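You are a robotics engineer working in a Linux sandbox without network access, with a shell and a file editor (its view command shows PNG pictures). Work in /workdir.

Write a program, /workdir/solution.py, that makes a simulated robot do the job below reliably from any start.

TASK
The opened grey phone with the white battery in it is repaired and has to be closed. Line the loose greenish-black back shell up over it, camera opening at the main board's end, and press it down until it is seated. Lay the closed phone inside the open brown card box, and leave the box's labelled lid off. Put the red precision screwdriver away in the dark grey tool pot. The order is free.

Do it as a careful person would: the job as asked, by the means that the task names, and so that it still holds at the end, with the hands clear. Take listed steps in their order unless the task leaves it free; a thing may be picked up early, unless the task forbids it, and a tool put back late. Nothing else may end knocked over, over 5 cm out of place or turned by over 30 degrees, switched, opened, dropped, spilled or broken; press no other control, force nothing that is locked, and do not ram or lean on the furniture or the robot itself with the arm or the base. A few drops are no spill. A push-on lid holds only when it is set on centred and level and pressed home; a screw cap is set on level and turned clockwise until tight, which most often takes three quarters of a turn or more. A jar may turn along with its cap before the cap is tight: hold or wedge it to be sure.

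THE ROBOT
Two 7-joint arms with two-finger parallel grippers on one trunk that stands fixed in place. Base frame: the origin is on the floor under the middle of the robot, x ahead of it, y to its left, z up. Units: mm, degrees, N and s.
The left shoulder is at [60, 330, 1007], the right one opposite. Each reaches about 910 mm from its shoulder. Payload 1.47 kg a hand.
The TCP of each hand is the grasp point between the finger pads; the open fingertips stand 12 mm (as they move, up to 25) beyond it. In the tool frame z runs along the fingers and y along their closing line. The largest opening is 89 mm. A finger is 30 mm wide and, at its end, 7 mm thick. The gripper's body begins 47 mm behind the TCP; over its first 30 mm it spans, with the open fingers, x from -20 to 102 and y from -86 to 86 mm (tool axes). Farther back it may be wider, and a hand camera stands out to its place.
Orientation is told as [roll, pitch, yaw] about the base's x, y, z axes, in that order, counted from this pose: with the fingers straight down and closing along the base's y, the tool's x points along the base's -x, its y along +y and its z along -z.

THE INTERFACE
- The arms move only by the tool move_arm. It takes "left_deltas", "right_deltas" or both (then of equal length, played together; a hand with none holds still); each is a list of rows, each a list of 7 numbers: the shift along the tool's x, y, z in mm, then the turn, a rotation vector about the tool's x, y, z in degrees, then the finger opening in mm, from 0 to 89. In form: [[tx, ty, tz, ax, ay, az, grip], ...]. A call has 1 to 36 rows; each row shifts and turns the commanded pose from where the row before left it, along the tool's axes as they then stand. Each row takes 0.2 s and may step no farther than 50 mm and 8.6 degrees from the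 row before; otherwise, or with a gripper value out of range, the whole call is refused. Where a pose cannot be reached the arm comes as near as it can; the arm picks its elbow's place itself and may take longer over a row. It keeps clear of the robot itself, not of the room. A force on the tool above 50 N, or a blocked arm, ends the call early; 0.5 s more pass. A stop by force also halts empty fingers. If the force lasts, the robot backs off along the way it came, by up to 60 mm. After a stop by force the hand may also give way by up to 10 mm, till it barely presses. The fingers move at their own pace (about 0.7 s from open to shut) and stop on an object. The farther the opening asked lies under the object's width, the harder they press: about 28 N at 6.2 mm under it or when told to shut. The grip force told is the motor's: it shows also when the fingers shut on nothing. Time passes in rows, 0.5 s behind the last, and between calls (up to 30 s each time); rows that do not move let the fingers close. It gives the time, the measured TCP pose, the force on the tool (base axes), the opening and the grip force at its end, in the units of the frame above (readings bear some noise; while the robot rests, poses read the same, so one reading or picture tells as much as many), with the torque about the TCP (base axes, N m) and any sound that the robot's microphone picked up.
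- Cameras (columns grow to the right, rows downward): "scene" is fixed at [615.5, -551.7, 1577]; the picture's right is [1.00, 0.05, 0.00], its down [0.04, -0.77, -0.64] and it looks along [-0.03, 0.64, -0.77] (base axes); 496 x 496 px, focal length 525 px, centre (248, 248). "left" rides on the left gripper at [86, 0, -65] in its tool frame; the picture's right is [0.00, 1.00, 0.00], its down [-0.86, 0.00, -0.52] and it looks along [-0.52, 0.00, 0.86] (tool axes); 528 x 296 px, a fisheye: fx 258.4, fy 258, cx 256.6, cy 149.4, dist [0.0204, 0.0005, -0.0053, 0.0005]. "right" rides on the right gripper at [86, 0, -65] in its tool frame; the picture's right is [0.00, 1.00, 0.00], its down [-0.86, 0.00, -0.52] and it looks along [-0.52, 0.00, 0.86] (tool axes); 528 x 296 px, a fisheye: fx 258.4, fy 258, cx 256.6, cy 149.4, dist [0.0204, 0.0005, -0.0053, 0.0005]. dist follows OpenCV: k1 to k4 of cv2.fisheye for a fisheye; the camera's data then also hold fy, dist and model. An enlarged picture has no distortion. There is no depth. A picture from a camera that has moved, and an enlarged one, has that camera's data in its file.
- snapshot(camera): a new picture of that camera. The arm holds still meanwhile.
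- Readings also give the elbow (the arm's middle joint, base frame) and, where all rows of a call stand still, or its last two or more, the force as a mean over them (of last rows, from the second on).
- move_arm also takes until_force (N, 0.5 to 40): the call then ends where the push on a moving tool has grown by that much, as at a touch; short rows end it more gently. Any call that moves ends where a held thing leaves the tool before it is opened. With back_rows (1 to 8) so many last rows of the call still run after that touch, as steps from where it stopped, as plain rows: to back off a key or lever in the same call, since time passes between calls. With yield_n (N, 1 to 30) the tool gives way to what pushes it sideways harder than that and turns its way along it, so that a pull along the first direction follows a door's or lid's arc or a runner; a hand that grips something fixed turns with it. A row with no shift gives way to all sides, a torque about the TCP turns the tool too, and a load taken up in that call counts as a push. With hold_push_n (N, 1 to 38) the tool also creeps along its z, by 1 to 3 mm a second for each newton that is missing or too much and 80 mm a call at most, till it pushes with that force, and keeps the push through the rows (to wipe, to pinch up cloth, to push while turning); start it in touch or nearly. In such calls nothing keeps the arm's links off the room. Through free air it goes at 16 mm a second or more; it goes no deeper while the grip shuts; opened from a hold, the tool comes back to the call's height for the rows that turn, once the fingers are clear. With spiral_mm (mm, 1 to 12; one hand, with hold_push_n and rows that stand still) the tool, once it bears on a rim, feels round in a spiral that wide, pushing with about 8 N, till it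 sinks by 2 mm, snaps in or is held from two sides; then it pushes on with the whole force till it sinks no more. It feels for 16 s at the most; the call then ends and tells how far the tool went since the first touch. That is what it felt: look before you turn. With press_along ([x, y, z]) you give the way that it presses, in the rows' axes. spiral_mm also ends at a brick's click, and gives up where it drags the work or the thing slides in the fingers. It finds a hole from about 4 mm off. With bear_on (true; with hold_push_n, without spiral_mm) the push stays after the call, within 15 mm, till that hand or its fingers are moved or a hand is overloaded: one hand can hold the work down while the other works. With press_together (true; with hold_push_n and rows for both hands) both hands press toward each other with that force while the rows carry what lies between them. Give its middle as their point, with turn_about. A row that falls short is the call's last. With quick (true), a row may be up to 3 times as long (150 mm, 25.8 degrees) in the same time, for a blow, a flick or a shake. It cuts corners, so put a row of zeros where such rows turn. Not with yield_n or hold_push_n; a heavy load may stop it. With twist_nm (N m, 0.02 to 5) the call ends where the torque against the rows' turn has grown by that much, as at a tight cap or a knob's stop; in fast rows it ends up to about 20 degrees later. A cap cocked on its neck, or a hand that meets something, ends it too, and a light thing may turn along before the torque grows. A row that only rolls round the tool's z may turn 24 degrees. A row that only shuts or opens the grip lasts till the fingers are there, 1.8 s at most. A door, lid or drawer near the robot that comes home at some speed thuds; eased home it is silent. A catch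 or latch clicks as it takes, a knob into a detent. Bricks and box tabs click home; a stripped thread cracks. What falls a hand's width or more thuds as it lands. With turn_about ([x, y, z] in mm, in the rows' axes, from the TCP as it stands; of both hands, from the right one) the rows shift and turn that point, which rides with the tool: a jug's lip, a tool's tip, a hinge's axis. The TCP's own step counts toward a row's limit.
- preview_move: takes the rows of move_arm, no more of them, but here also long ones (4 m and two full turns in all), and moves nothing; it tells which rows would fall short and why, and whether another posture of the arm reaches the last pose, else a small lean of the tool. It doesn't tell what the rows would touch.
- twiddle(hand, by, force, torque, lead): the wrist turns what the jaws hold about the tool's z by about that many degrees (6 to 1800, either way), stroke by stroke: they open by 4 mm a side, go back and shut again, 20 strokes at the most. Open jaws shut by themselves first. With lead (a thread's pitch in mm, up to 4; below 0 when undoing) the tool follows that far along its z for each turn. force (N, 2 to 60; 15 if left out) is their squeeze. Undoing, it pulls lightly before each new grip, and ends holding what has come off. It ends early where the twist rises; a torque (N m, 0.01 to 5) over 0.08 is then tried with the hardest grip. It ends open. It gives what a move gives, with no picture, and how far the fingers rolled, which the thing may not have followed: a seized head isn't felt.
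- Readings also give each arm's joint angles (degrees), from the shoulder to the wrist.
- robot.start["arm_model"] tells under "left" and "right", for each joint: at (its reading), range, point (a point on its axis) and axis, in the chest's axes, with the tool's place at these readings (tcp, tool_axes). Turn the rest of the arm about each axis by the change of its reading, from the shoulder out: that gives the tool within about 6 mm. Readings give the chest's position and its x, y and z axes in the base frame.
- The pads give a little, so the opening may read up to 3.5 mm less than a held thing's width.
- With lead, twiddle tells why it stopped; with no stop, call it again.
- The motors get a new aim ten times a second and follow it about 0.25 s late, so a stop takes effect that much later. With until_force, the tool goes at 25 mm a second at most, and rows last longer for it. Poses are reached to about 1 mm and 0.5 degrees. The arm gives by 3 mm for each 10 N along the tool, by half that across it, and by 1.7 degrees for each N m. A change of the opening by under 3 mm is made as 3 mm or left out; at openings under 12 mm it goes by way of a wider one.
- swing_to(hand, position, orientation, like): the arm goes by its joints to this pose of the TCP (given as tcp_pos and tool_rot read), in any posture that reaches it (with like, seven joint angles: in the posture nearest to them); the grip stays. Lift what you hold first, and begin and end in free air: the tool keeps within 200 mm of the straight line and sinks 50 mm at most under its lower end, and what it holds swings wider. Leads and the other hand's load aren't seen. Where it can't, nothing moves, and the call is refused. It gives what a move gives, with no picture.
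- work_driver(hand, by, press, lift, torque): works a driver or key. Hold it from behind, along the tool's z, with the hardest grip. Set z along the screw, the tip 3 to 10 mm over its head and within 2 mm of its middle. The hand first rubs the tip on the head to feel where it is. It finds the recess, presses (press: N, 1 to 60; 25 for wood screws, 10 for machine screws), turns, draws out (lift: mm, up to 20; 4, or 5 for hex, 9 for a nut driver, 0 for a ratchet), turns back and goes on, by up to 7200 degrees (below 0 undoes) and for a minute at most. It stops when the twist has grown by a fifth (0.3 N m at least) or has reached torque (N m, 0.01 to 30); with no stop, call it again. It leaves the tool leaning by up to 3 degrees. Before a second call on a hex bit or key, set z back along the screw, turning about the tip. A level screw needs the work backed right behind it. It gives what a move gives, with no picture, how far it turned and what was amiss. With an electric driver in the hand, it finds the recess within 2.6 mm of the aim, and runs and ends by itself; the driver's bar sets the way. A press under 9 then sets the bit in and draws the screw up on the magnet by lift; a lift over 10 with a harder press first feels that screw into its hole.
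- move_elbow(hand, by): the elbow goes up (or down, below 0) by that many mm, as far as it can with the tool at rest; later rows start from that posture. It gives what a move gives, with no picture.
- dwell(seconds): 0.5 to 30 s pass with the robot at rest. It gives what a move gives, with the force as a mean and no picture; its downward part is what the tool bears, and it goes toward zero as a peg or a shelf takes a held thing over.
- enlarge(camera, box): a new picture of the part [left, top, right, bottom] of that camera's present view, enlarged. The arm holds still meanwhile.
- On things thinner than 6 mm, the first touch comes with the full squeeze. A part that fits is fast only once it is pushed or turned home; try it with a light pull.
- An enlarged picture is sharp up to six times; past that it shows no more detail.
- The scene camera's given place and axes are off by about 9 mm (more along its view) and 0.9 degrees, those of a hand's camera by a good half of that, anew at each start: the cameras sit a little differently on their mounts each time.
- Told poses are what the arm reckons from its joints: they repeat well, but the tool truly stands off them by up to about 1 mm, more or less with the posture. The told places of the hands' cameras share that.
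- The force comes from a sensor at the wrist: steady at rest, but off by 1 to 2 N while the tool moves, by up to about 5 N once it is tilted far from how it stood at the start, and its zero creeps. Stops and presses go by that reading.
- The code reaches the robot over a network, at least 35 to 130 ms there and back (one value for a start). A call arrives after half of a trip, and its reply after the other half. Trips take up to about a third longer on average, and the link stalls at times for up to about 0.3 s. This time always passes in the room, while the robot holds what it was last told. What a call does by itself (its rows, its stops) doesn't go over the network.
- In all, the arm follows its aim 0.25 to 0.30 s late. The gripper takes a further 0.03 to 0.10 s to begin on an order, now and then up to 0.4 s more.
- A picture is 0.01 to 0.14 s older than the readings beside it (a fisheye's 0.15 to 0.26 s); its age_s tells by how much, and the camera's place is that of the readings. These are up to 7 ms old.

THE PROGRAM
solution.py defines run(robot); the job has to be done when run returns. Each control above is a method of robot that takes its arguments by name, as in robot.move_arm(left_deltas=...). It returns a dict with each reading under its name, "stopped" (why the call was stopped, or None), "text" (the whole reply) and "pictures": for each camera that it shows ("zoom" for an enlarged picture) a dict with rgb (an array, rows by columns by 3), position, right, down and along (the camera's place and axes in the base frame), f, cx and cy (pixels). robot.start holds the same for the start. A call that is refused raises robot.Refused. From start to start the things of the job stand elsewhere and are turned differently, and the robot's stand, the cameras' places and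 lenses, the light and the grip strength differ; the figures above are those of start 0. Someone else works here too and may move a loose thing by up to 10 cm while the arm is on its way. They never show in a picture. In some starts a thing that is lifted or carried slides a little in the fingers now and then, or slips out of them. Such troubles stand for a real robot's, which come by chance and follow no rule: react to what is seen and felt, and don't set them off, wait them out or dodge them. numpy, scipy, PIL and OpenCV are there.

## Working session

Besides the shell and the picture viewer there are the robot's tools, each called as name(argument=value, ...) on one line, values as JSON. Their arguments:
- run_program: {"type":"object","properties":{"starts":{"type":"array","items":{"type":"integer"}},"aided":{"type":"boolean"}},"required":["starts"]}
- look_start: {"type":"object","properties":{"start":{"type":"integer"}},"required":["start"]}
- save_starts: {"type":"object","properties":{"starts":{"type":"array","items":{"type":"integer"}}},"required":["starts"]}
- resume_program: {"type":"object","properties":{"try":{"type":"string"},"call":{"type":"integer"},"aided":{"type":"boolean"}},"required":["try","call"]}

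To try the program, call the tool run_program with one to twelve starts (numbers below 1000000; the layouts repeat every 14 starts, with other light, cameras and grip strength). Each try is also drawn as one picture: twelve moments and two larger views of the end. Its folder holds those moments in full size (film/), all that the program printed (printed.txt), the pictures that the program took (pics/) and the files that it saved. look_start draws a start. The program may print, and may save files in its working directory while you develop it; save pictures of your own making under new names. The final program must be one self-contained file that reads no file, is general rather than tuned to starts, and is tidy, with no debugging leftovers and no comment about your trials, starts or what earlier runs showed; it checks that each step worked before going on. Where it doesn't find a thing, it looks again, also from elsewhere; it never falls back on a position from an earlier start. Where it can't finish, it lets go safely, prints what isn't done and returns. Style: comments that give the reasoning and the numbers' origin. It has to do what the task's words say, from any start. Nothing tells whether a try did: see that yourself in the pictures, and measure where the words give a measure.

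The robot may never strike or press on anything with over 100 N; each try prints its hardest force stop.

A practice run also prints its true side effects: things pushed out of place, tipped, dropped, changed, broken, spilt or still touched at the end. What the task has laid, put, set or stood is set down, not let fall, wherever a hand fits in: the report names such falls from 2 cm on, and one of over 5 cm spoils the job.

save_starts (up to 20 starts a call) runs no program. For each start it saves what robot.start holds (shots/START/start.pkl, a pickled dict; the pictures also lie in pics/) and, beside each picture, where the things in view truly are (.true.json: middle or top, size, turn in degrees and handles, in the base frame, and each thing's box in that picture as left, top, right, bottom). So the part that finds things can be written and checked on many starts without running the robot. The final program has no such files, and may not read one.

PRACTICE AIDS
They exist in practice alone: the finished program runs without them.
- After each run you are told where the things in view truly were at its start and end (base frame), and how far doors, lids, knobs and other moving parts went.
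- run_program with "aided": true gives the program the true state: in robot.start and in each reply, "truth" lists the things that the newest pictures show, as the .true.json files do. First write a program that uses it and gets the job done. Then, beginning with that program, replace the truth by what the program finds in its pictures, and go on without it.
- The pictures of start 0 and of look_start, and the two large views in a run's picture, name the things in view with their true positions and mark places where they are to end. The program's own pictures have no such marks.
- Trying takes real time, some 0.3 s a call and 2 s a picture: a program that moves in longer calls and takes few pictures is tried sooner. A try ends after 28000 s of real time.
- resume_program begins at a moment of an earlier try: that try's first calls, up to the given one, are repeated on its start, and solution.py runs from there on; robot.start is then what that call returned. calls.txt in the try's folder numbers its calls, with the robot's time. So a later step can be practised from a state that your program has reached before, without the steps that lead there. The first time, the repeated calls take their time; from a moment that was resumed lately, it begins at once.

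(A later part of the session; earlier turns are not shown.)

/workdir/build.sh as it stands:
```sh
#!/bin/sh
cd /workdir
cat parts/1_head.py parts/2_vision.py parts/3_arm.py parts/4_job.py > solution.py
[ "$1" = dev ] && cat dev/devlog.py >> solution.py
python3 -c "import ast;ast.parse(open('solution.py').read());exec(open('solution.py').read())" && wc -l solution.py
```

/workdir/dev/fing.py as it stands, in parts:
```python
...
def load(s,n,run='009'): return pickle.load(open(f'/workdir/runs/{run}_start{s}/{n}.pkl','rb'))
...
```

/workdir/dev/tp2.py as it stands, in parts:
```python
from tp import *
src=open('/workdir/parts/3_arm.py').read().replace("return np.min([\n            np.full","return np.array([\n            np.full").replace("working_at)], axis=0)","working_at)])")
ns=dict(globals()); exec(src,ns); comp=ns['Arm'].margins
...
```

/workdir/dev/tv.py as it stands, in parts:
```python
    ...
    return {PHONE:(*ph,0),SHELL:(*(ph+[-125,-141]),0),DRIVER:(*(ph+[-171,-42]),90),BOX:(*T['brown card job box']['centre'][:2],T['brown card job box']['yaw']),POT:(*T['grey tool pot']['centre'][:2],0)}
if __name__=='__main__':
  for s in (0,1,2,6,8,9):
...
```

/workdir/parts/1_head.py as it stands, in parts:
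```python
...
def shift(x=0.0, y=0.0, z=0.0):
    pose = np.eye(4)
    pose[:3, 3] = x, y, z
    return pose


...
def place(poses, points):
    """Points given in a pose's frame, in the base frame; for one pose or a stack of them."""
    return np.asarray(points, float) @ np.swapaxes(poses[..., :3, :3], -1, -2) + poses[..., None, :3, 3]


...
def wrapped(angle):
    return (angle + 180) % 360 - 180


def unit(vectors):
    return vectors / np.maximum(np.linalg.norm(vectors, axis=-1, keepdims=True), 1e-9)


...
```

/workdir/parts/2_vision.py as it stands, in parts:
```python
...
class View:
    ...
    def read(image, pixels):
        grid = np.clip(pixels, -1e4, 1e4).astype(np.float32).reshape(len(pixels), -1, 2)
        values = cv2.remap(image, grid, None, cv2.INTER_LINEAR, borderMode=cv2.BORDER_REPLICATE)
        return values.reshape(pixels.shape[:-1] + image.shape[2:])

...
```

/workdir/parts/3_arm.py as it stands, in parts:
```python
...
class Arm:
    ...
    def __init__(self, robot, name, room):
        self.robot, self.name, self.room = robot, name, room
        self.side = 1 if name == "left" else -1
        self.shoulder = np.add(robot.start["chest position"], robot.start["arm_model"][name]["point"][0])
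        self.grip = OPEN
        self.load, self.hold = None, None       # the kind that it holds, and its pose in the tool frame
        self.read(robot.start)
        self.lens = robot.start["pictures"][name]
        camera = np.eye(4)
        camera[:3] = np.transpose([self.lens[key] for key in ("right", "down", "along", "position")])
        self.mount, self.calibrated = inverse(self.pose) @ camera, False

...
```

View /tmp/m.png

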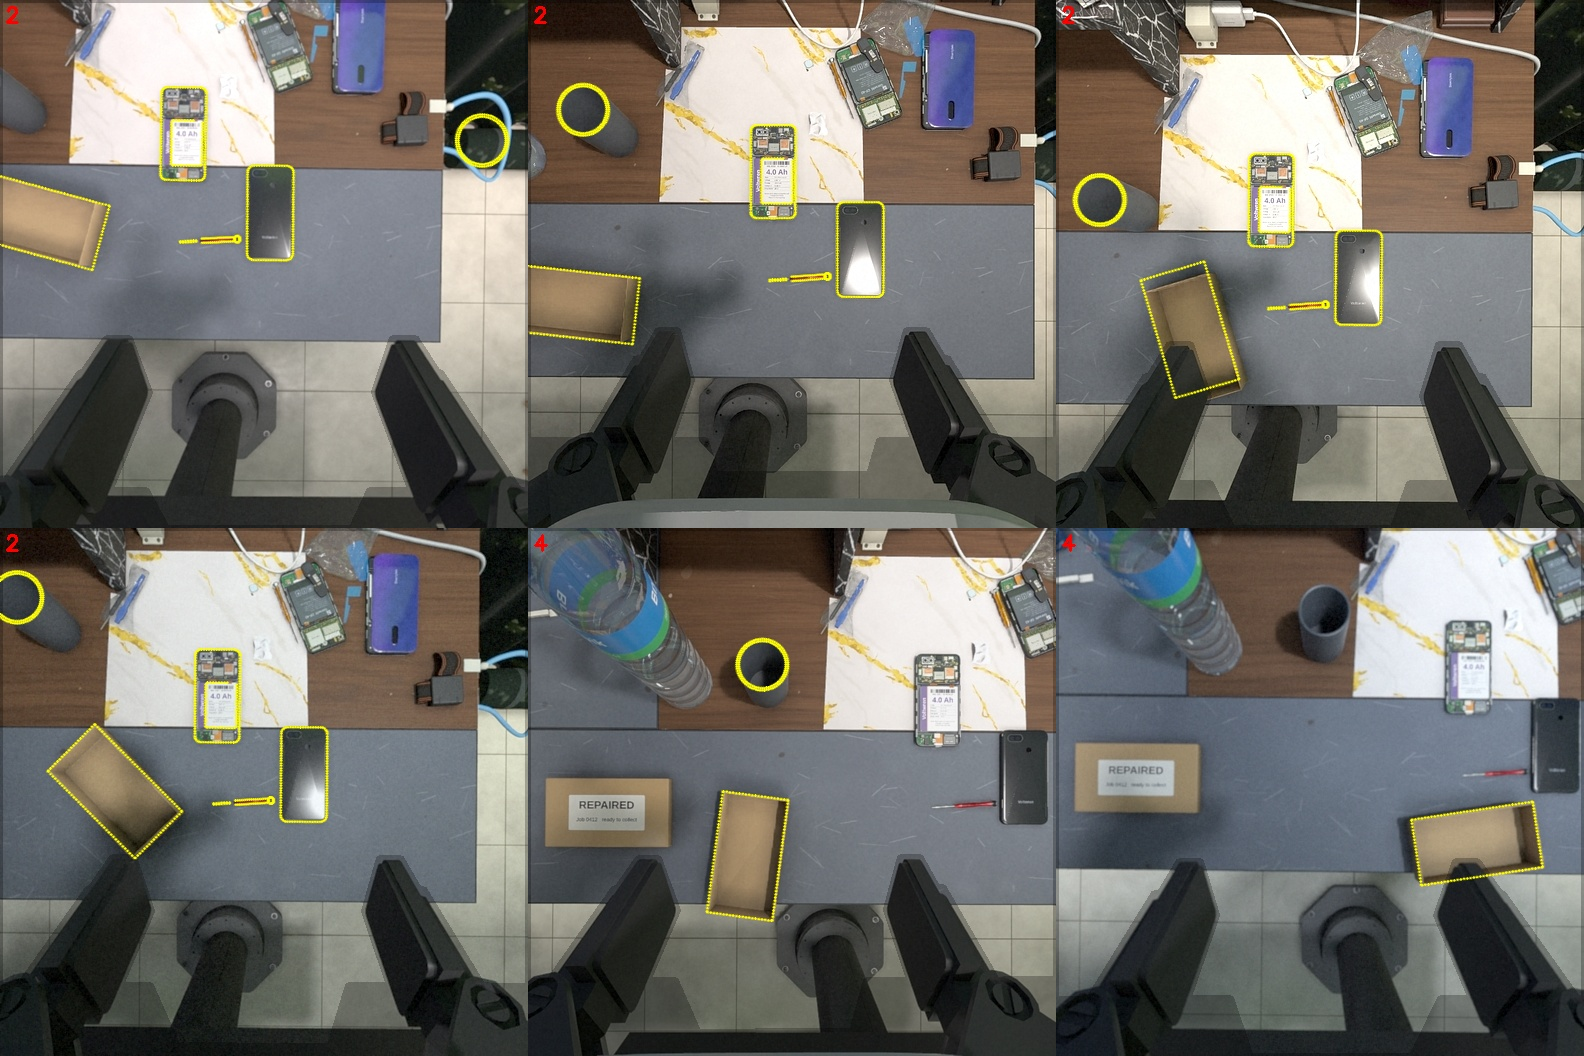

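```bash
cd /workdir/runs; ls 012_start3 | head -30; tail -12 012_start3/calls.txt | cut -c1-420; ls 012_start4/film
```

```text
calls.txt
film
film.png
log.txt
pics
printed.txt
solution.py
v01.jpg
v01.pkl
v02.jpg
v02.pkl
v03.jpg
v03.pkl
v04.jpg
v04.pkl
v05.jpg
v05.pkl
v06.jpg
v06.pkl
v07.jpg
v07.pkl
v08.jpg
v08.pkl
v09.jpg
v09.pkl
v10.jpg
v10.pkl
v11.jpg
v11.pkl
v12.jpg
114 187.2 s move_arm
115 187.3 s enlarge
116 189.3 s move_arm
117 190.7 s move_arm
118 190.8 s enlarge
119 199.5 s move_arm
120 202.2 s move_arm
121 202.3 s enlarge
122 202.4 s enlarge
123 202.5 s enlarge
124 204.8 s move_arm
125 205.8 s move_arm
00_0s.png
01_27s.png
02_39s.png
03_55s.png
04_72s.png
05_89s.png
06_99s.png
07_119s.png
08_141s.png
09_171s.png
10_192s.png
11_217s.png
```

```bash
cd /workdir; cat > solution.py <<'E'
def run(robot):
    r=robot.dwell(seconds=0.5)
    for k in r:
        if k.startswith('left'): print(k,r[k])
    print(robot.preview_move(left_deltas=[[0,0,30,0,0,0,0]]*3)['text'][:900])
    m=robot.start['arm_model']['left'] if 'arm_model' in robot.start else None
    print(m and m['range'])
E
python3 - <<'E'
import pickle
s=pickle.load(open('/workdir/shots/0/start.pkl','rb'))
for a in ('left','right'):
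    for k,v in s['arm_model'][a].items(): print(a,k,v)
E
```

```text
left at [44.47, -15.73, -6.93, 112.02, -1.81, 83.62, -141.95]
left range [[-175.0, 175.0], [-116.0, 118.0], [-175.0, 175.0], [-3.0, 181.0], [-175.0, 175.0], [-95.0, 178.0], [-175.0, 175.0]]
left point [[60.0, 330.0, 0.0], [60.0, 330.0, 0.0], [3.3, 385.6, 282.0], [43.6, 355.0, 296.2], [320.1, 142.1, 334.9], [320.1, 142.1, 334.9], [379.9, 95.3, 237.9]]
left axis [[0.0, 0.0, -1.0], [0.7005, 0.7136, 0.0], [0.1934, -0.1899, -0.9626], [0.6125, 0.7898, -0.0327], [-0.783, 0.6119, 0.1115], [0.6156, 0.7881, -0.0013], [0.0011, 0.0008, 1.0]]
left slides [False, False, False, False, False, False, False]
left tcp [379.8, 95.1, 88.1]
left tool_axes [[-1.0, -0.001, 0.0011], [-0.001, 1.0, -0.0008], [-0.0011, -0.0008, -1.0]]
right at [60.63, -28.1, -22.49, 117.79, -10.41, 88.5, -139.18]
right range [[-175.0, 175.0], [-116.0, 118.0], [-175.0, 175.0], [-3.0, 181.0], [-175.0, 175.0], [-95.0, 178.0], [-175.0, 175.0]]
right point [[60.0, -330.0, 0.0], [60.0, -330.0, 0.0], [-7.7, -450.3, 258.5], [30.8, -422.8, 281.3], [300.5, -208.2, 348.5], [300.5, -208.2, 348.5], [358.0, -158.5, 251.5]]
right axis [[0.0, 0.0, 1.0], [-0.8714, 0.4905, 0.0], [-0.2311, -0.4105, 0.8821], [-0.6397, 0.7472, 0.1802], [0.7563, 0.6537, -0.0262], [-0.654, 0.7565, -0.0004], [0.0002, -0.0004, -1.0]]
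right slides [False, False, False, False, False, False, False]
right tcp [358.0, -158.6, 101.7]
right tool_axes [[-1.0, -0.0004, -0.0002], [-0.0004, 1.0, -0.0004], [0.0002, -0.0004, -1.0]]
```

resume_program(try="012_start3", call=123)

```text
start 3: the program ran to its end; ended at 204 s after 2 calls; force stops 0; side effects: red driver is still touched; picture: runs/013_start3/film.png
truly, at the start (base frame, mm): opened grey phone middle [765.0, -79.0, 753.0], turned -90.0 degrees; brown card job box top [609.0, 73.0, 752.0], turned -136.0 degrees; red precision screwdriver middle [594.0, -121.0, 754.0], turned 0.0 degrees; grey tool pot middle [869.0, 178.0, 790.0], turned 83.0 degrees; black back shell middle [640.0, -220.0, 754.0], turned -90.0 degrees; brown card job box middle [609.0, 73.0, 767.0], turned -136.0 degrees; loudspeaker module middle [701.0, -99.0, 755.0], turned -90.0 degrees
truly, at the end (base frame, mm): opened grey phone middle [644.0, 107.0, 757.0], turned -47.0 degrees; brown card job box top [636.0, 100.0, 752.0], turned -136.0 degrees; red precision screwdriver middle [784.0, 191.0, 892.0], turned 100.0 degrees; grey tool pot middle [869.0, 178.0, 790.0], turned 83.0 degrees; large water bottle middle [788.0, 329.0, 907.0], turned -50.0 degrees; blue bottle cap middle [788.0, 329.0, 1061.0], turned -50.0 degrees; black main board middle [680.0, 141.0, 759.0], turned -47.0 degrees; steel wristwatch middle [982.0, 112.0, 899.0], turned -62.0 degrees; clear swing hood middle [992.0, 278.0, 943.0], turned to -0.0 degrees (shut 0.0, open 72.0); black back shell middle [644.0, 107.0, 759.0], turned -47.0 degrees; blue swing-hood box middle [1003.0, 278.0, 912.0], turned -90.0 degrees; brown card job box middle [636.0, 100.0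, 767.0], turned -136.0 degrees; watch bracelet end middle [1010.0, 128.0, 897.0], turned to -0.0 degrees (shut 0.0, open 100.0); white phone battery middle [634.0, 97.0, 759.0], turned -47.0 degrees; small black screwdriver middle [904.0, 93.0, 753.0], turned 58.0 degrees; clear tool bag middle [925.0, 69.0, 755.0]
truly, parts that move: clear swing hood turns from 0 (shut) to 72 (open) degrees: -0 at the start, -0 to -0 on the way, -0 at the end; watch bracelet end turns from 0 (shut) to 100 (open) degrees: -0 at the start, -0 to -0 on the way, -0 at the end
left_tcp_pos [772.9, 192.2, 946.3]
left_tool_rot [0.0, 51.8, 167.9]
left_force [-0.2, -0.1, 0.1]
left_mean force [-0.16, 0.02, 0.11]
left_moment [0.0, 0.03, 0.04]
left_width 9.9
left_gripper_force 27.4
left_joint angles [-5.8, 42.1, 35.6, 77.1, 114.3, -23.8, -129.2]
left_elbow [289.9, 323.2, 1195.7]
left hand would fall short: row 3 (row 3: the arm is stretched; short by 6.0 mm and 0.0 degrees; another posture of the arm reaches the last pose)
[[-175.0, 175.0], [-116.0, 118.0], [-175.0, 175.0], [-3.0, 181.0], [-175.0, 175.0], [-95.0, 178.0], [-175.0, 175.0]]
```

```bash
cd /workdir; cat > solution.py <<'E'
def run(robot):
    for by in (40,40,200,-40,200):
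        try:
            r=robot.move_elbow(hand='left',by=by)
        except robot.Refused as e:
            print('refused',e); continue
        print(by,r['time'],r['left_joint angles'],r['left_elbow'],r['left_tcp_pos'],r['stopped'])
    print(r['text'][:300])
    print(robot.preview_move(left_deltas=[[0,0,30,0,0,0,0]]*5))
E
```

```text
(no output)
```

resume_program(try="012_start3", call=123)

```text
start 3: the program ran to its end; ended at 208 s after 6 calls; force stops 0; side effects: red driver is still touched; picture: runs/014_start3/film.png
truly, at the start (base frame, mm): opened grey phone middle [765.0, -79.0, 753.0], turned -90.0 degrees; brown card job box top [609.0, 73.0, 752.0], turned -136.0 degrees; red precision screwdriver middle [594.0, -121.0, 754.0], turned 0.0 degrees; grey tool pot middle [869.0, 178.0, 790.0], turned 83.0 degrees; black back shell middle [640.0, -220.0, 754.0], turned -90.0 degrees; brown card job box middle [609.0, 73.0, 767.0], turned -136.0 degrees; loudspeaker module middle [701.0, -99.0, 755.0], turned -90.0 degrees
truly, at the end (base frame, mm): brown card job box top [636.0, 100.0, 752.0], turned -136.0 degrees; red precision screwdriver middle [784.0, 190.0, 892.0], turned 100.0 degrees; grey tool pot middle [869.0, 178.0, 790.0], turned 83.0 degrees; large water bottle middle [788.0, 329.0, 907.0], turned -50.0 degrees; blue bottle cap middle [788.0, 329.0, 1061.0], turned -50.0 degrees; steel wristwatch middle [982.0, 112.0, 899.0], turned -62.0 degrees; clear swing hood middle [992.0, 278.0, 943.0], turned to -0.0 degrees (shut 0.0, open 72.0); black back shell middle [644.0, 107.0, 759.0], turned -47.0 degrees; brown card job box middle [636.0, 100.0, 767.0], turned -136.0 degrees; blue swing-hood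 box middle [1003.0, 278.0, 912.0], turned -90.0 degrees; watch bracelet end middle [1010.0, 128.0, 897.0], turned to -0.0 degrees (shut 0.0, open 100.0); small black screwdriver middle [904.0, 93.0, 753.0], turned 58.0 degrees; clear tool bag middle [925.0, 69.0, 755.0]; blue pry stick middle [923.0, 65.0, 753.0], turned -120.0 degrees; white lotion bottle middle [1072.0, 210.0, 968.0], turned -63.0 degrees; pink lip care carton middle [1066.0, 287.0, 932.0], turned -70.0 degrees
truly, parts that move: clear swing hood turns from 0 (shut) to 72 (open) degrees: -0 at the start, -0 to -0 on the way, -0 at the end; watch bracelet end turns from 0 (shut) to 100 (open) degrees: -0 at the start, -0 to -0 on the way, -0 at the end
40 203.4 [-5.8, 42.0, 35.6, 77.1, 114.3, -23.8, -129.2] [289.9, 323.1, 1196.0] [773.0, 192.3, 946.3] None
40 204.3 [-5.8, 42.1, 35.6, 77.1, 114.3, -23.8, -129.2] [289.9, 323.1, 1196.0] [773.0, 192.3, 946.3] None
200 205.2 [-5.8, 42.1, 35.6, 77.1, 114.3, -23.8, -129.2] [289.9, 323.1, 1196.0] [773.0, 192.3, 946.3] None
-40 206.6 [-20.2, 54.4, 65.0, 79.8, 86.1, -39.1, -119.7] [311.9, 371.9, 1159.9] [773.4, 192.4, 946.4] None
200 207.8 [-9.0, 43.3, 41.4, 78.6, 106.7, -26.0, -124.3] [292.0, 331.9, 1192.7] [772.9, 191.9, 946.7] None
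time: 207.8
left_tcp_pos: [772.9, 191.9, 946.7]
left_tool_rot: [-0.1, 51.9, 167.8]
left_force: [-0.2, -0.3, 0.0]
left_moment: [0.0, 0.0, 0.05]
left_width: 9.9
left_gripper_force: 28.1
left_joint angles: [-9.0, 43.3, 41.4, 78.6, 106.7, -26.0, -124.3]
left_elbow: [292.0, 331.9, 1192.7]
left hand out o
{'stopped': None, 'text': 'left hand would fall short: row 3, 4, 5 (row 3: the arm is stretched; short by 6.0 mm and 0.0 degrees; another posture of the arm reaches the last pose)', 'left hand would fall short': 'row 3, 4, 5 (row 3: the arm is stretched; short by 6.0 mm and 0.0 degrees; another posture of the arm reaches the last pose)', 'pictures': {}}
```

```bash
cd /workdir; ./build.sh dev; cat > dev/fk.py <<'E'
import pickle,sys,numpy as np
exec(''.join(open('/workdir/parts/'+f).read() for f in ('1_head.py','2_vision.py','3_arm.py','4_job.py')))
np.set_printoptions(suppress=True,linewidth=200,precision=1)
S=pickle.load(open('/workdir/shots/0/start.pkl','rb'))
def fk(name,q):
    m=S['arm_model'][name]; T=shift(*S['chest position']); pts=[];axs=[]
    for p,a,d in zip(m['point'],m['axis'],np.subtract(q,m['at'])):
        pts.append(place(T,[p])[0]); axs.append(T[:3,:3]@unit(np.array(a)))
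        R=np.eye(4); R[:3,:3]=Rotation.from_rotvec(unit(np.array(a))*d,degrees=True).as_matrix()
        T=T@shift(*p)@R@shift(*-np.array(p))
    E=shift(*m['tcp']); E[:3,:3]=np.array(m['tool_axes']).T
    return T@E,np.array(pts),np.array(axs)
def jac(name,q):
    T,p,a=fk(name,q); return T,np.vstack([np.cross(a,T[:3,3]-p).T,200*a.T])*np.pi/180
def err(T,G): return np.r_[G[:3,3]-T[:3,3],200*Rotation.from_matrix(G[:3,:3]@T[:3,:3].T).as_rotvec()]
def ik(name,G,q,n=30):
    q=np.array(q,float)
    for _ in range(n):
        T,J=jac(name,q); e=err(T,G)
        if np.linalg.norm(e)<.05: break
        d=J.T@np.linalg.solve(J@J.T+.01*np.eye(6),e); q+=d*min(1,15/abs(d).max())
    return q,np.linalg.norm(e)
def manifold(name,G,q,n=200,step=6):
    out=[]; last=None
    for _ in range(n):
        q,e=ik(name,G,q); T,J=jac(name,q); v=np.linalg.svd(J)[2][-1]
        if last is not None and v@last<0: v=-v
        out.append(q.copy()); last=v; q=q+step*v
    return out
if __name__=='__main__':
    q=[-5.8,42.1,35.6,77.1,114.3,-23.8,-129.2]
    T,p,a=fk('left',q); print(T, p)
    for q in manifold('left',T,q,240)[::8]:
        T_,p,a=fk('left',q); print(wrapped(q),'elbow',p[3],'wrist',p[4])
E
python3 dev/fk.py
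```

```text
1129 solution.py
[[  0.6  -0.2   0.8 772.9]
 [ -0.1  -1.   -0.2 192.1]
 [  0.8  -0.   -0.6 945.5]
 [  0.    0.    0.    1. ]] [[  60.   330.  1007. ]
 [  60.   330.  1007. ]
 [ 255.4  349.8 1224.4]
 [ 290.1  322.6 1195.7]
 [ 600.   168.9 1135.9]
 [ 600.   168.9 1135.9]
 [ 657.9  216.7 1038.2]]
[  -5.8   42.1   35.6   77.1  114.3  -23.8 -129.2] elbow [ 290.1  322.6 1195.7] wrist [ 600.   168.9 1135.9]
[ -19.8   53.6   63.7   80.    86.9  -38.2 -119.5] elbow [ 310.8  370.3 1162.3] wrist [ 592.1  163.1 1127.5]
[ -24.3   75.3   92.5   77.2   66.   -58.5 -129. ] elbow [ 339.4  398.4 1083.7] wrist [ 599.9  168.7 1135.7]
[ -17.4   95.2  121.    72.9   44.3  -74.8 -145.6] elbow [ 354.3  375.1 1007.2] wrist [ 612.3  182.6 1147.4]
[  -3.6  107.2  152.1   69.5   21.3  -83.9 -164.6] elbow [354.6 324.  964.7] wrist [ 623.4  203.4 1155.7]
[  13.   110.2 -175.1   68.4   -2.2  -86.3  176. ] elbow [346.5 268.3 954.9] wrist [ 630.3  228.  1157.7]
[  29.1  104.6 -142.7   70.   -25.7  -82.7  156.6] elbow [332.5 214.7 973.7] wrist [ 631.9  253.1 1153. ]
[  41.1   90.1 -112.3   73.7  -48.7  -72.1  137.7] elbow [ 312.7  173.8 1026.3] wrist [ 628.1  275.3 1142.3]
[ 45.1  68.9 -84.1  77.9 -70.1 -54.6 122. ] elbow [ 291.5  172.  1107.4] wrist [ 621.2  290.4 1129.8]
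[ 36.7  48.8 -54.3  80.1 -91.1 -34.7 115. ] elbow [ 278.5  220.3 1176.8] wrist [ 617.2  295.8 1123.4]
[  21.8   40.8  -27.2   76.  -119.7  -22.7  128.7] elbow [ 279.5  268.2 1198.4] wrist [ 624.5  284.5 1135.5]
[  13.4   40.3   -9.7   70.1 -153.4  -19.7  155.9] elbow [ 284.9  285.5 1196.9] wrist [ 631.8  254.  1152.7]
[   7.6   40.6    6.2   68.6  172.   -19.4 -175.6] elbow [ 287.5  294.1 1195.6] wrist [ 628.   217.1 1157.7]
[   1.1   40.7   22.3   72.5  137.7  -20.5 -147.3] elbow [ 287.6  305.6 1197.3] wrist [ 613.4  184.2 1148.4]
[  -9.9   43.9   42.9   78.8  105.1  -26.7 -123.5] elbow [ 293.7  334.4 1191.4] wrist [ 595.4  165.3 1131.1]
[ -22.6   59.5   72.6   79.5   80.5  -44.2 -121.1] elbow [ 319.9  383.7 1142. ] wrist [ 593.4  163.9 1129. ]
[ -23.2   81.8  100.8   75.9   59.7  -64.  -133.5] elbow [ 345.6  396.3 1058.5] wrist [ 603.4  172.  1139.2]
[ -13.9   99.7  130.    71.7   37.6  -78.3 -151.2] elbow [355.6 361.4 990.7] wrist [ 615.9  188.2 1150.5]
[   1.2  109.   161.7   68.9   14.3  -85.2 -170.4] elbow [352.9 307.4 958.8] wrist [ 626.   210.5 1157. ]
[  18.   109.4 -165.4   68.6   -9.2  -85.9  170.2] elbow [343.  251.9 957.4] wrist [ 631.4  235.5 1157. ]
[  33.3  101.2 -133.4   70.9  -32.7  -80.3  150.8] elbow [327.1 200.3 985.5] wrist [ 631.3  260.2 1150.3]
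[  43.3   84.3 -103.8   75.   -55.3  -67.5  132.5] elbow [ 306.1  167.8 1048.6] wrist [ 626.2  280.7 1138.5]
[ 44.   62.3 -75.6  79.  -76.1 -48.6 118.6] elbow [ 286.3  182.2 1131.7] wrist [ 619.4  293.1 1126.8]
[ 32.   44.9 -45.1  79.6 -98.5 -29.8 116.4] elbow [ 277.5  238.  1188.3] wrist [ 618.1  294.8 1124.7]
[  18.7   40.4  -21.5   74.  -129.5  -21.3  136.3] elbow [ 281.2  275.3 1198.6] wrist [ 627.6  276.8 1141.3]
[  11.6   40.4   -5.    69.1 -163.6  -19.5  164.3] elbow [ 286.1  288.3 1196.2] wrist [ 631.9  243.2 1155.7]
[   5.8   40.6   10.9   69.2  161.8  -19.5 -167.1] elbow [ 287.6  296.7 1196. ] wrist [ 624.6  206.5 1156.4]
[  -1.4   41.    27.5   74.4  127.7  -21.5 -139.2] elbow [ 288.   311.4 1197.5] wrist [ 607.7  176.6 1143.3]
[ -14.4   47.    51.4   79.8   96.7  -30.8 -120.2] elbow [ 299.6  349.1 1182.6] wrist [ 592.7  163.5 1128.2]
[ -24.1   66.1   81.2   78.7   74.4  -50.3 -123.9] elbow [ 328.8  393.2 1118.4] wrist [ 595.7  165.5 1131.4]
```

```bash
cd /workdir; cat > solution.py <<'E'
import numpy as np
def run(robot):
    def show(r,tag):
        z=robot.snapshot(camera='right')
        t=[(t['centre'],t['tilt'],t['foot_top_z']) for t in z['truth'] if t['name']=='black back shell' and 'centre' in t]
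        print(tag,r['right_tcp_pos'],r['right_width'],r['right_gripper_force'],r['right_force'],r['right_moment'],t,(r['stopped'] or '')[:60])
    r=robot.dwell(seconds=0.5); show(r,'grip')
    s,c=np.sin(np.radians(31)),np.cos(np.radians(31))
    for k in range(6):
        r=robot.move_arm(right_deltas=[[4*s,0,-4*c,0,0,0,66],[0,0,0,0,0,0,66]]); show(r,k)
        if r['stopped']: break
E
```

```text
(no output)
```

resume_program(try="012_start4", call=75, aided=true)

```text
start 4: the program ran to its end; ended at 133 s after 8 calls; force stops 0; side effects: phone shell is still touched; picture: runs/015_start4/film.png
truly, at the start (base frame, mm): opened grey phone middle [765.0, -129.0, 753.0], turned -90.0 degrees; brown card job box top [514.0, 94.0, 752.0], turned 84.0 degrees; red precision screwdriver middle [594.0, -171.0, 754.0], turned 0.0 degrees; grey tool pot middle [762.0, 96.0, 790.0], turned 156.0 degrees; brown card job box middle [514.0, 94.0, 767.0], turned 84.0 degrees; black back shell middle [640.0, -270.0, 754.0], turned -90.0 degrees; loudspeaker module middle [701.0, -149.0, 755.0], turned -90.0 degrees
truly, at the end (base frame, mm): opened grey phone middle [766.0, -137.0, 753.0], turned -87.0 degrees; brown card job box top [514.0, 94.0, 752.0], turned 84.0 degrees; red precision screwdriver middle [594.0, -171.0, 754.0], turned 0.0 degrees; grey tool pot middle [762.0, 96.0, 790.0], turned 156.0 degrees; white phone battery middle [752.0, -138.0, 755.0], turned -87.0 degrees; loudspeaker module middle [702.0, -159.0, 755.0], turned -87.0 degrees; black back shell middle [766.0, -137.0, 756.0], turned -86.0 degrees; black main board middle [815.0, -134.0, 755.0], turned -87.0 degrees; used tissue wad middle [846.0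, -201.0, 753.0]; sim card tray middle [635.0, -265.0, 751.0], turned -119.0 degrees; masking tape scrap middle [636.0, -270.0, 750.0], its own corners [[625.0, -263.0, 751.0], [634.0, -257.0, 750.0], [647.0, -277.0, 750.0], [638.0, -283.0, 751.0]], 100% lying open; black phone power key middle [869.0, -263.0, 754.0], slid to -0.0 (shut 0.0, open 1.0); orange precision screwdriver middle [900.0, -240.0, 754.0], turned 108.0 degrees; green main board middle [866.0, -300.0, 755.0], turned 112.0 degrees; fingerprint sensor middle [943.0, -186.0, 751.0], turned -65.0 degrees; opened black phone middle [909.0, -283.0, 753.0], turned 112.0 degrees
truly, parts that move: black phone power key slides from 0 (shut) to 1 (open) mm: -0 at the start, -0 to -0 on the way, -0 at the end
grip [720.6, -129.5, 773.0] 76.4 27.0 [-0.1, -0.6, 0.4] [0.05, -0.02, 0.03] [([765.0, -129.0, 756.0], 0, [752.0, 759.0])] 
0 [721.1, -128.7, 776.1] 76.4 27.1 [-0.4, -0.5, -2.2] [0.07, -0.01, 0.03] [([766.0, -128.0, 759.0], 0, [756.0, 763.0])] 
1 [721.0, -127.5, 783.4] 66.4 1.3 [-0.5, 0.2, 1.4] [0.03, -0.05, 0.03] [([766.0, -129.0, 756.0], 0, [752.0, 759.0])] 
2 [721.5, -129.5, 782.8] 66.4 0.1 [-0.4, 0.1, 1.5] [0.05, -0.03, 0.03] [([766.0, -137.0, 756.0], 0, [752.0, 759.0])] stopped in row 1 (right hand): the held thing left the tool;
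```

```bash
cd /workdir; cat > solution.py <<'E'
import numpy as np
def run(robot):
    def show(r,tag):
        z=robot.snapshot(camera='right')
        t=[(t['centre'],t['tilt'],t['foot_top_z']) for t in z['truth'] if t['name']=='black back shell' and 'centre' in t]
        print(tag,r['right_tcp_pos'],r['right_width'],r['right_gripper_force'],r['right_force'],t,(r['stopped'] or '')[:60])
    s,c=np.sin(np.radians(31)),np.cos(np.radians(31))
    def mv(dx,dz,g,rests=1): return robot.move_arm(right_deltas=[[dz*s+dx*c,0,-dz*c+dx*s,0,0,0,g]]+[[0,0,0,0,0,0,g]]*rests)
    for dx,dz in ((0,-1.0),(22,0),(0,0)):
        mv(dx,dz,86,2)
        r=mv(0,0,66,5); show(r,'grip')
        up=0
        for k in (3,3,3,6,15):
            r=mv(0,k,66); up+=k; show(r,up)
            if r['stopped'] or r['right_width']<70: break
        if r['right_width']>70: mv(0,-up,66,2); mv(0,0,86,4)
        else: mv(0,0,86,4); mv(0,-up,86,2)
    robot.snapshot(camera='scene')
E
```

```text
(no output)
```

resume_program(try="012_start4", call=74, aided=true)

```text
start 4: the program ran to its end; ended at 169 s after 46 calls; force stops 0; side effects: none; picture: runs/016_start4/film.png
truly, at the start (base frame, mm): opened grey phone middle [765.0, -129.0, 753.0], turned -90.0 degrees; brown card job box top [514.0, 94.0, 752.0], turned 84.0 degrees; red precision screwdriver middle [594.0, -171.0, 754.0], turned 0.0 degrees; grey tool pot middle [762.0, 96.0, 790.0], turned 156.0 degrees; brown card job box middle [514.0, 94.0, 767.0], turned 84.0 degrees; black back shell middle [640.0, -270.0, 754.0], turned -90.0 degrees; loudspeaker module middle [701.0, -149.0, 755.0], turned -90.0 degrees
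truly, at the end (base frame, mm): opened grey phone middle [767.0, -129.0, 753.0], turned -90.0 degrees; brown card job box top [514.0, 94.0, 752.0], turned 84.0 degrees; red precision screwdriver middle [594.0, -171.0, 754.0], turned 0.0 degrees; grey tool pot middle [762.0, 96.0, 790.0], turned 156.0 degrees; white phone battery middle [754.0, -129.0, 755.0], turned -90.0 degrees; black back shell middle [767.0, -129.0, 756.0], turned -89.0 degrees; loudspeaker module middle [703.0, -149.0, 755.0], turned -90.0 degrees; black main board middle [817.0, -129.0, 755.0], turned -90.0 degrees; used tissue wad middle [846.0, -201.0, 753.0]; black phone power key middle [869.0, -263.0, 754.0], slid to -0.0 (shut 0.0, open 1.0); orange precision screwdriver middle [900.0, -240.0, 754.0], turned 108.0 degrees; fingerprint sensor middle [943.0, -186.0, 751.0], turned -65.0 degrees; green main board middle [866.0, -300.0, 755.0], turned 112.0 degrees; opened black phone middle [909.0, -283.0, 753.0], turned 112.0 degrees; blue pry stick middle [923.0, 15.0, 753.0], turned -120.0 degrees; black phone battery middle [919.0, -279.0, 755.0], turned 112.0 degrees
truly, parts that move: black phone power key slides from 0 (shut) to 1 (open) mm: -0 at the start, -0 to -0 on the way, -0 at the end
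grip [720.9, -129.5, 772.4] 76.8 27.6 [-0.6, -0.9, 0.1] [([766.0, -128.0, 756.0], 0, [752.0, 759.0])] 
3 [720.5, -129.3, 774.9] 76.8 27.3 [-0.1, -0.6, -2.0] [([765.0, -128.0, 758.0], 0, [755.0, 762.0])] 
6 [721.1, -129.3, 778.7] 76.4 25.5 [-1.2, -0.6, 3.0] [([765.0, -128.0, 756.0], 0, [752.0, 759.0])] 
9 [721.0, -129.3, 781.9] 76.4 26.0 [-0.2, -0.2, -2.1] [([765.0, -128.0, 758.0], 1, [752.0, 763.0])] 
15 [721.3, -129.3, 787.2] 76.4 25.4 [-0.5, -0.5, -1.2] [([766.0, -128.0, 761.0], 4, [752.0, 769.0])] 
30 [720.9, -128.9, 802.0] 76.4 25.6 [-0.2, -0.2, -1.3] [([764.0, -128.0, 770.0], 11, [752.0, 788.0])] 
grip [742.4, -128.7, 772.4] 76.4 26.7 [-0.6, 1.3, 0.8] [([767.0, -128.0, 756.0], 0, [752.0, 759.0])] 
3 [743.1, -129.2, 773.4] 76.4 26.4 [-0.3, -0.2, -2.0] [([768.0, -129.0, 757.0], 0, [753.0, 760.0])] 
6 [742.5, -128.5, 777.9] 76.4 25.9 [-0.2, -0.7, -1.8] [([768.0, -129.0, 761.0], 0, [758.0, 765.0])] 
9 [743.0, -129.3, 781.1] 76.4 26.1 [-0.1, -0.7, -2.0] [([768.0, -129.0, 764.0], 0, [761.0, 768.0])] 
15 [742.5, -128.8, 786.8] 76.4 25.9 [0.2, -0.5, -2.3] [([767.0, -128.0, 770.0], 0, [767.0, 774.0])] 
30 [742.6, -128.7, 801.3] 76.4 26.4 [-0.2, -0.7, -1.9] [([767.0, -128.0, 785.0], 0, [781.0, 788.0])] 
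grip [742.6, -128.3, 772.3] 76.4 27.6 [-0.1, 0.8, 0.5] [([767.0, -128.0, 756.0], 0, [752.0, 759.0])] 
3 [742.5, -128.7, 773.8] 76.4 28.1 [0.3, -0.6, -2.1] [([767.0, -129.0, 757.0], 0, [754.0, 761.0])] 
6 [742.5, -129.0, 777.7] 76.4 27.6 [0.1, -0.5, -2.3] [([767.0, -129.0, 761.0], 0, [757.0, 764.0])] 
9 [742.9, -128.9, 781.0] 76.4 27.9 [0.0, -0.3, -2.1] [([768.0, -128.0, 764.0], 0, [761.0, 768.0])] 
15 [742.5, -129.1, 786.7] 76.4 27.8 [-0.1, -0.8, -2.2] [([767.0, -129.0, 770.0], 0, [766.0, 773.0])] 
30 [742.4, -129.1, 801.4] 76.4 28.6 [0.2, -0.8, -2.3] [([767.0, -128.0, 785.0], 0, [782.0, 789.0])]
```

```bash
cd /workdir/runs; for s in 1 2 3 4 5 6 7 9 10 11 12 13; do f=012_start$s/log.txt; echo "$s: $(grep -h snap $f | sed 's/.*at \[/[/' | cut -c1-100) W $(grep -h 'picked True' $f | sed 's/.*weight//' | tr -d '\n') $(grep -h calib $f | cut -d' ' -f3- | tr '\n' ' ')"; done; awk '/PICK back/{p=1} /Done: close/{p=0} p' 012_start1/log.txt | cut -c1-200
```

```text
1: [816.3 -27.9 787.7   0.5  33.5  21.6] F [-3.  -0.8 21.1] w 0.0  snap W  0.3 1.9 0.3 0.3 right True [-4.   1.6 12. ] left True [-2.9  1.1  2.5] 
2: [817.9 -79.2 787.3  -0.   29.7  18.4] F [-1.7 -0.4 25.1] w 0.0  snap W  0.4 1.4 -0.1 right True [ 7.6 -5.  -1.5] left True [-3.3 -4.9  6.2] 
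3: [773.4 -76.1 786.3  -0.1  16.9  19.8] F [-1.3 -0.4 16.9] w 0.0  snap W  0.4 2.2 0.3 0.5 right True [-2.   3.2  3.9] left True [-2.1  3.1 -4.5] 
4: [ 774.4 -126.6  785.3   -0.1   13.3   15.9] F [-1.5  0.4 24.2] w 0.0  snap W  0.6 -0.3 right True [-1.8  1.4  4.8] left True [-1.3 -4.6 11.8] 
5: [773.4 -73.5 786.4   0.3  16.8  19.4] F [-2.6 -1.3 16.7] w 0.0  snap W  0.1 2.1 0.3 right True [ 1.9 -5.7  8.5] left True [-3.  -2.8 -0.8] 
6: [773.3 -77.7 786.2  -0.2  17.6  19.6] F [-2.7 -1.5 25.4] w 0.0  snap W  0.3 1.8 0.3 right True [-4.8 -0.1 -4.4] left True [0.6 5.9 0.5] 
7: [ 774.  -125.   785.5   -0.    12.7   16.1] F [-2.  -1.2 18.9] w 0.0  snap W  0.2 1.6 0.3 right True [ 3.6  0.2 -4.8] left True [ 1.1 -0.2 -4.8] 
9: [817.8 -77.9 787.7  -0.2  29.3  18.6] F [-0.1 -0.2 15.8] w 0.0  snap W  0.2 1.6 0.3 0.5 right True [ 0.  -0.9 -1.1] left True [7.4 1.7 0.5] 
10: [771.9 -75.6 786.1  -0.3  17.4  19.7] F [-2.2 -1.2 21.6] w 0.0  snap W  0.0 1.4 0.4 0.2 right True [ 0.1  1.4 -2.7] left True [-0.6 -0.6 -1. ] 
11: [ 773.9 -125.5  785.4    0.2   12.9   15.9] F [-0.8 -0.6 18. ] w 0.0  snap W  0.1 2.0 0.3 right True [-6.7  2.4  3.6] left True [ 6.8  8.1 -0.2] 
12: [725.2 -73.1 784.9  -0.2   8.9  20.8] F [-1.2 -0.4 18.1] w 0.0  snap W  0.4 2.0 0.2 right True [3.7 3.3 7.3] left True [  2.4  -4.9 -13.9] 
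13: [773.7 -76.4 787.3  -0.   17.1  19.8] F [-0.6  0.1 17.1] w 0.0  snap W  0.3 1.6 -0.1 right True [ 6.4 -0.4 -6.9] left True [ 2.2 -4.1  2.9] 
29 PICK back shell right
29  #8 travel l [ 420.  440. 1110.   -0.   15.    0.] n 8 m 15 top 1110
33  #9 travel r [ 680. -169.  817.   -0.   45.   -0.] n 12 m 15 top 1086
36  v5 judge back shell 0.90 c0.90 ring 0.67/0.00 (691.5 -170.2 747.7 y-0.5)  T[690, -170, 754] y-90.0 t0 z[750.0, 757.0]
45   settle -0.2 -0.2 0.8 0.2 0.0 -0.2 | 0.6 0.4 -0.3 0.2 0.0 -0.2 | -0.1 0.0 -0.6 0.2 0.0 -0.2 | -0.2 0.0 0.5 0.2 0.0 -0.2 | 0.0 -0.1 -0.4 -0.3 -0.0 0.4
47   #18 r at [ 682.7 -170.4  770.7   -0.2   45.    -0.1] F [-0.1 -0.2  1. ] w 86.0 touch 
53   settle -0.7 0.4 -0.2 -0.3 -0.1 -0.1 | -0.1 -0.5 -0.4 0.2 0.3 0.1 | 0.6 0.4 0.5 0.1 -0.2 -0.3 | -0.4 -0.5 0.4 0.1 -0.2 0.2 | -0.1 0.1 0.1 -0.3 0.1 0.1
53  v6 fit back shell 0.96 (691.8 -170.3 748.2 y-0.5)  T[690, -170, 754] y-90.0 t0 z[750.0, 757.0]
55   #25 r at [ 682.3 -169.9  774.4   -0.3   45.1   -0.4] F [0.  0.7 0.6] w 76.4  
56 picked True weight 0.3
56  #26 travel r [706. -27. 801.  -0.  45.  -1.] n 6 m 15 top 801
59  v7 hold 0.96 d [ 0.1 -0.1 -2.7] [0.4 0.2 0.2] (715.2 -27.1 774.6 y-0.6)  T[713, -27, 780] y-90.0 t1 z[776.0, 784.0]
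59  v7 judge opened phone 0.87 c0.83 (816.6 -29.7 749.2 y-0.4)  T[815, -29, 753] y-90.0 t0 z[750.0, 756.0]
59  #28 travel r [772. -29. 791.  -1.  45.  -0.] n 3 m 10 top 798
60  v8 hold 0.93 d [-0.2  0.1  0.3] [-0.1  0.  -0. ] (781.3 -30.2 765.1 y-0.7)  T[779, -30, 770] y-90.0 t1 z[766.0, 774.0]
60  v8 fit opened phone 0.94 (816.1 -28.5 749.2 y-0.4)  T[815, -29, 753] y-90.0 t0 z[750.0, 756.0]
66   settle 0.6 0.2 0.2 0.3 0.0 -0.0 | -0.2 -0.6 -0.0 0.3 0.0 -0.0 | -0.1 0.2 0.8 -0.2 -0.1 0.1 | 0.0 0.1 -0.4 -0.2 -0.1 0.1
68   #35 r at [806.7 -27.8 778.   -0.7  45.2  -0.2] F [0.1 0.4 0.7] w 76.4 touch 
71  v9 judge back shell 0.93 c0.95 ring 0.63/0.00 (816.4 -27.4 751.7 y-0.7)  T[815, -28, 757] y-90.0 t0 z[754.0, 760.0]
73   #39 r at [806.3 -27.6 822.7  -0.6  45.4  -0.3] F [-0.1  0.4 -0.1] w 0.0  
73  #39 travel r [816. -27. 814.  -0.  32.  22.] n 5 m 11 top 821
79   #42 r at [816.9 -27.2 789.4   0.4  31.8  21.7] F [0.1 0.2 0.8] w 0.0 touch 
94   #55 r at [816.3 -27.9 787.7   0.5  33.5  21.6] F [-3.  -0.8 21.1] w 0.0  snap
```

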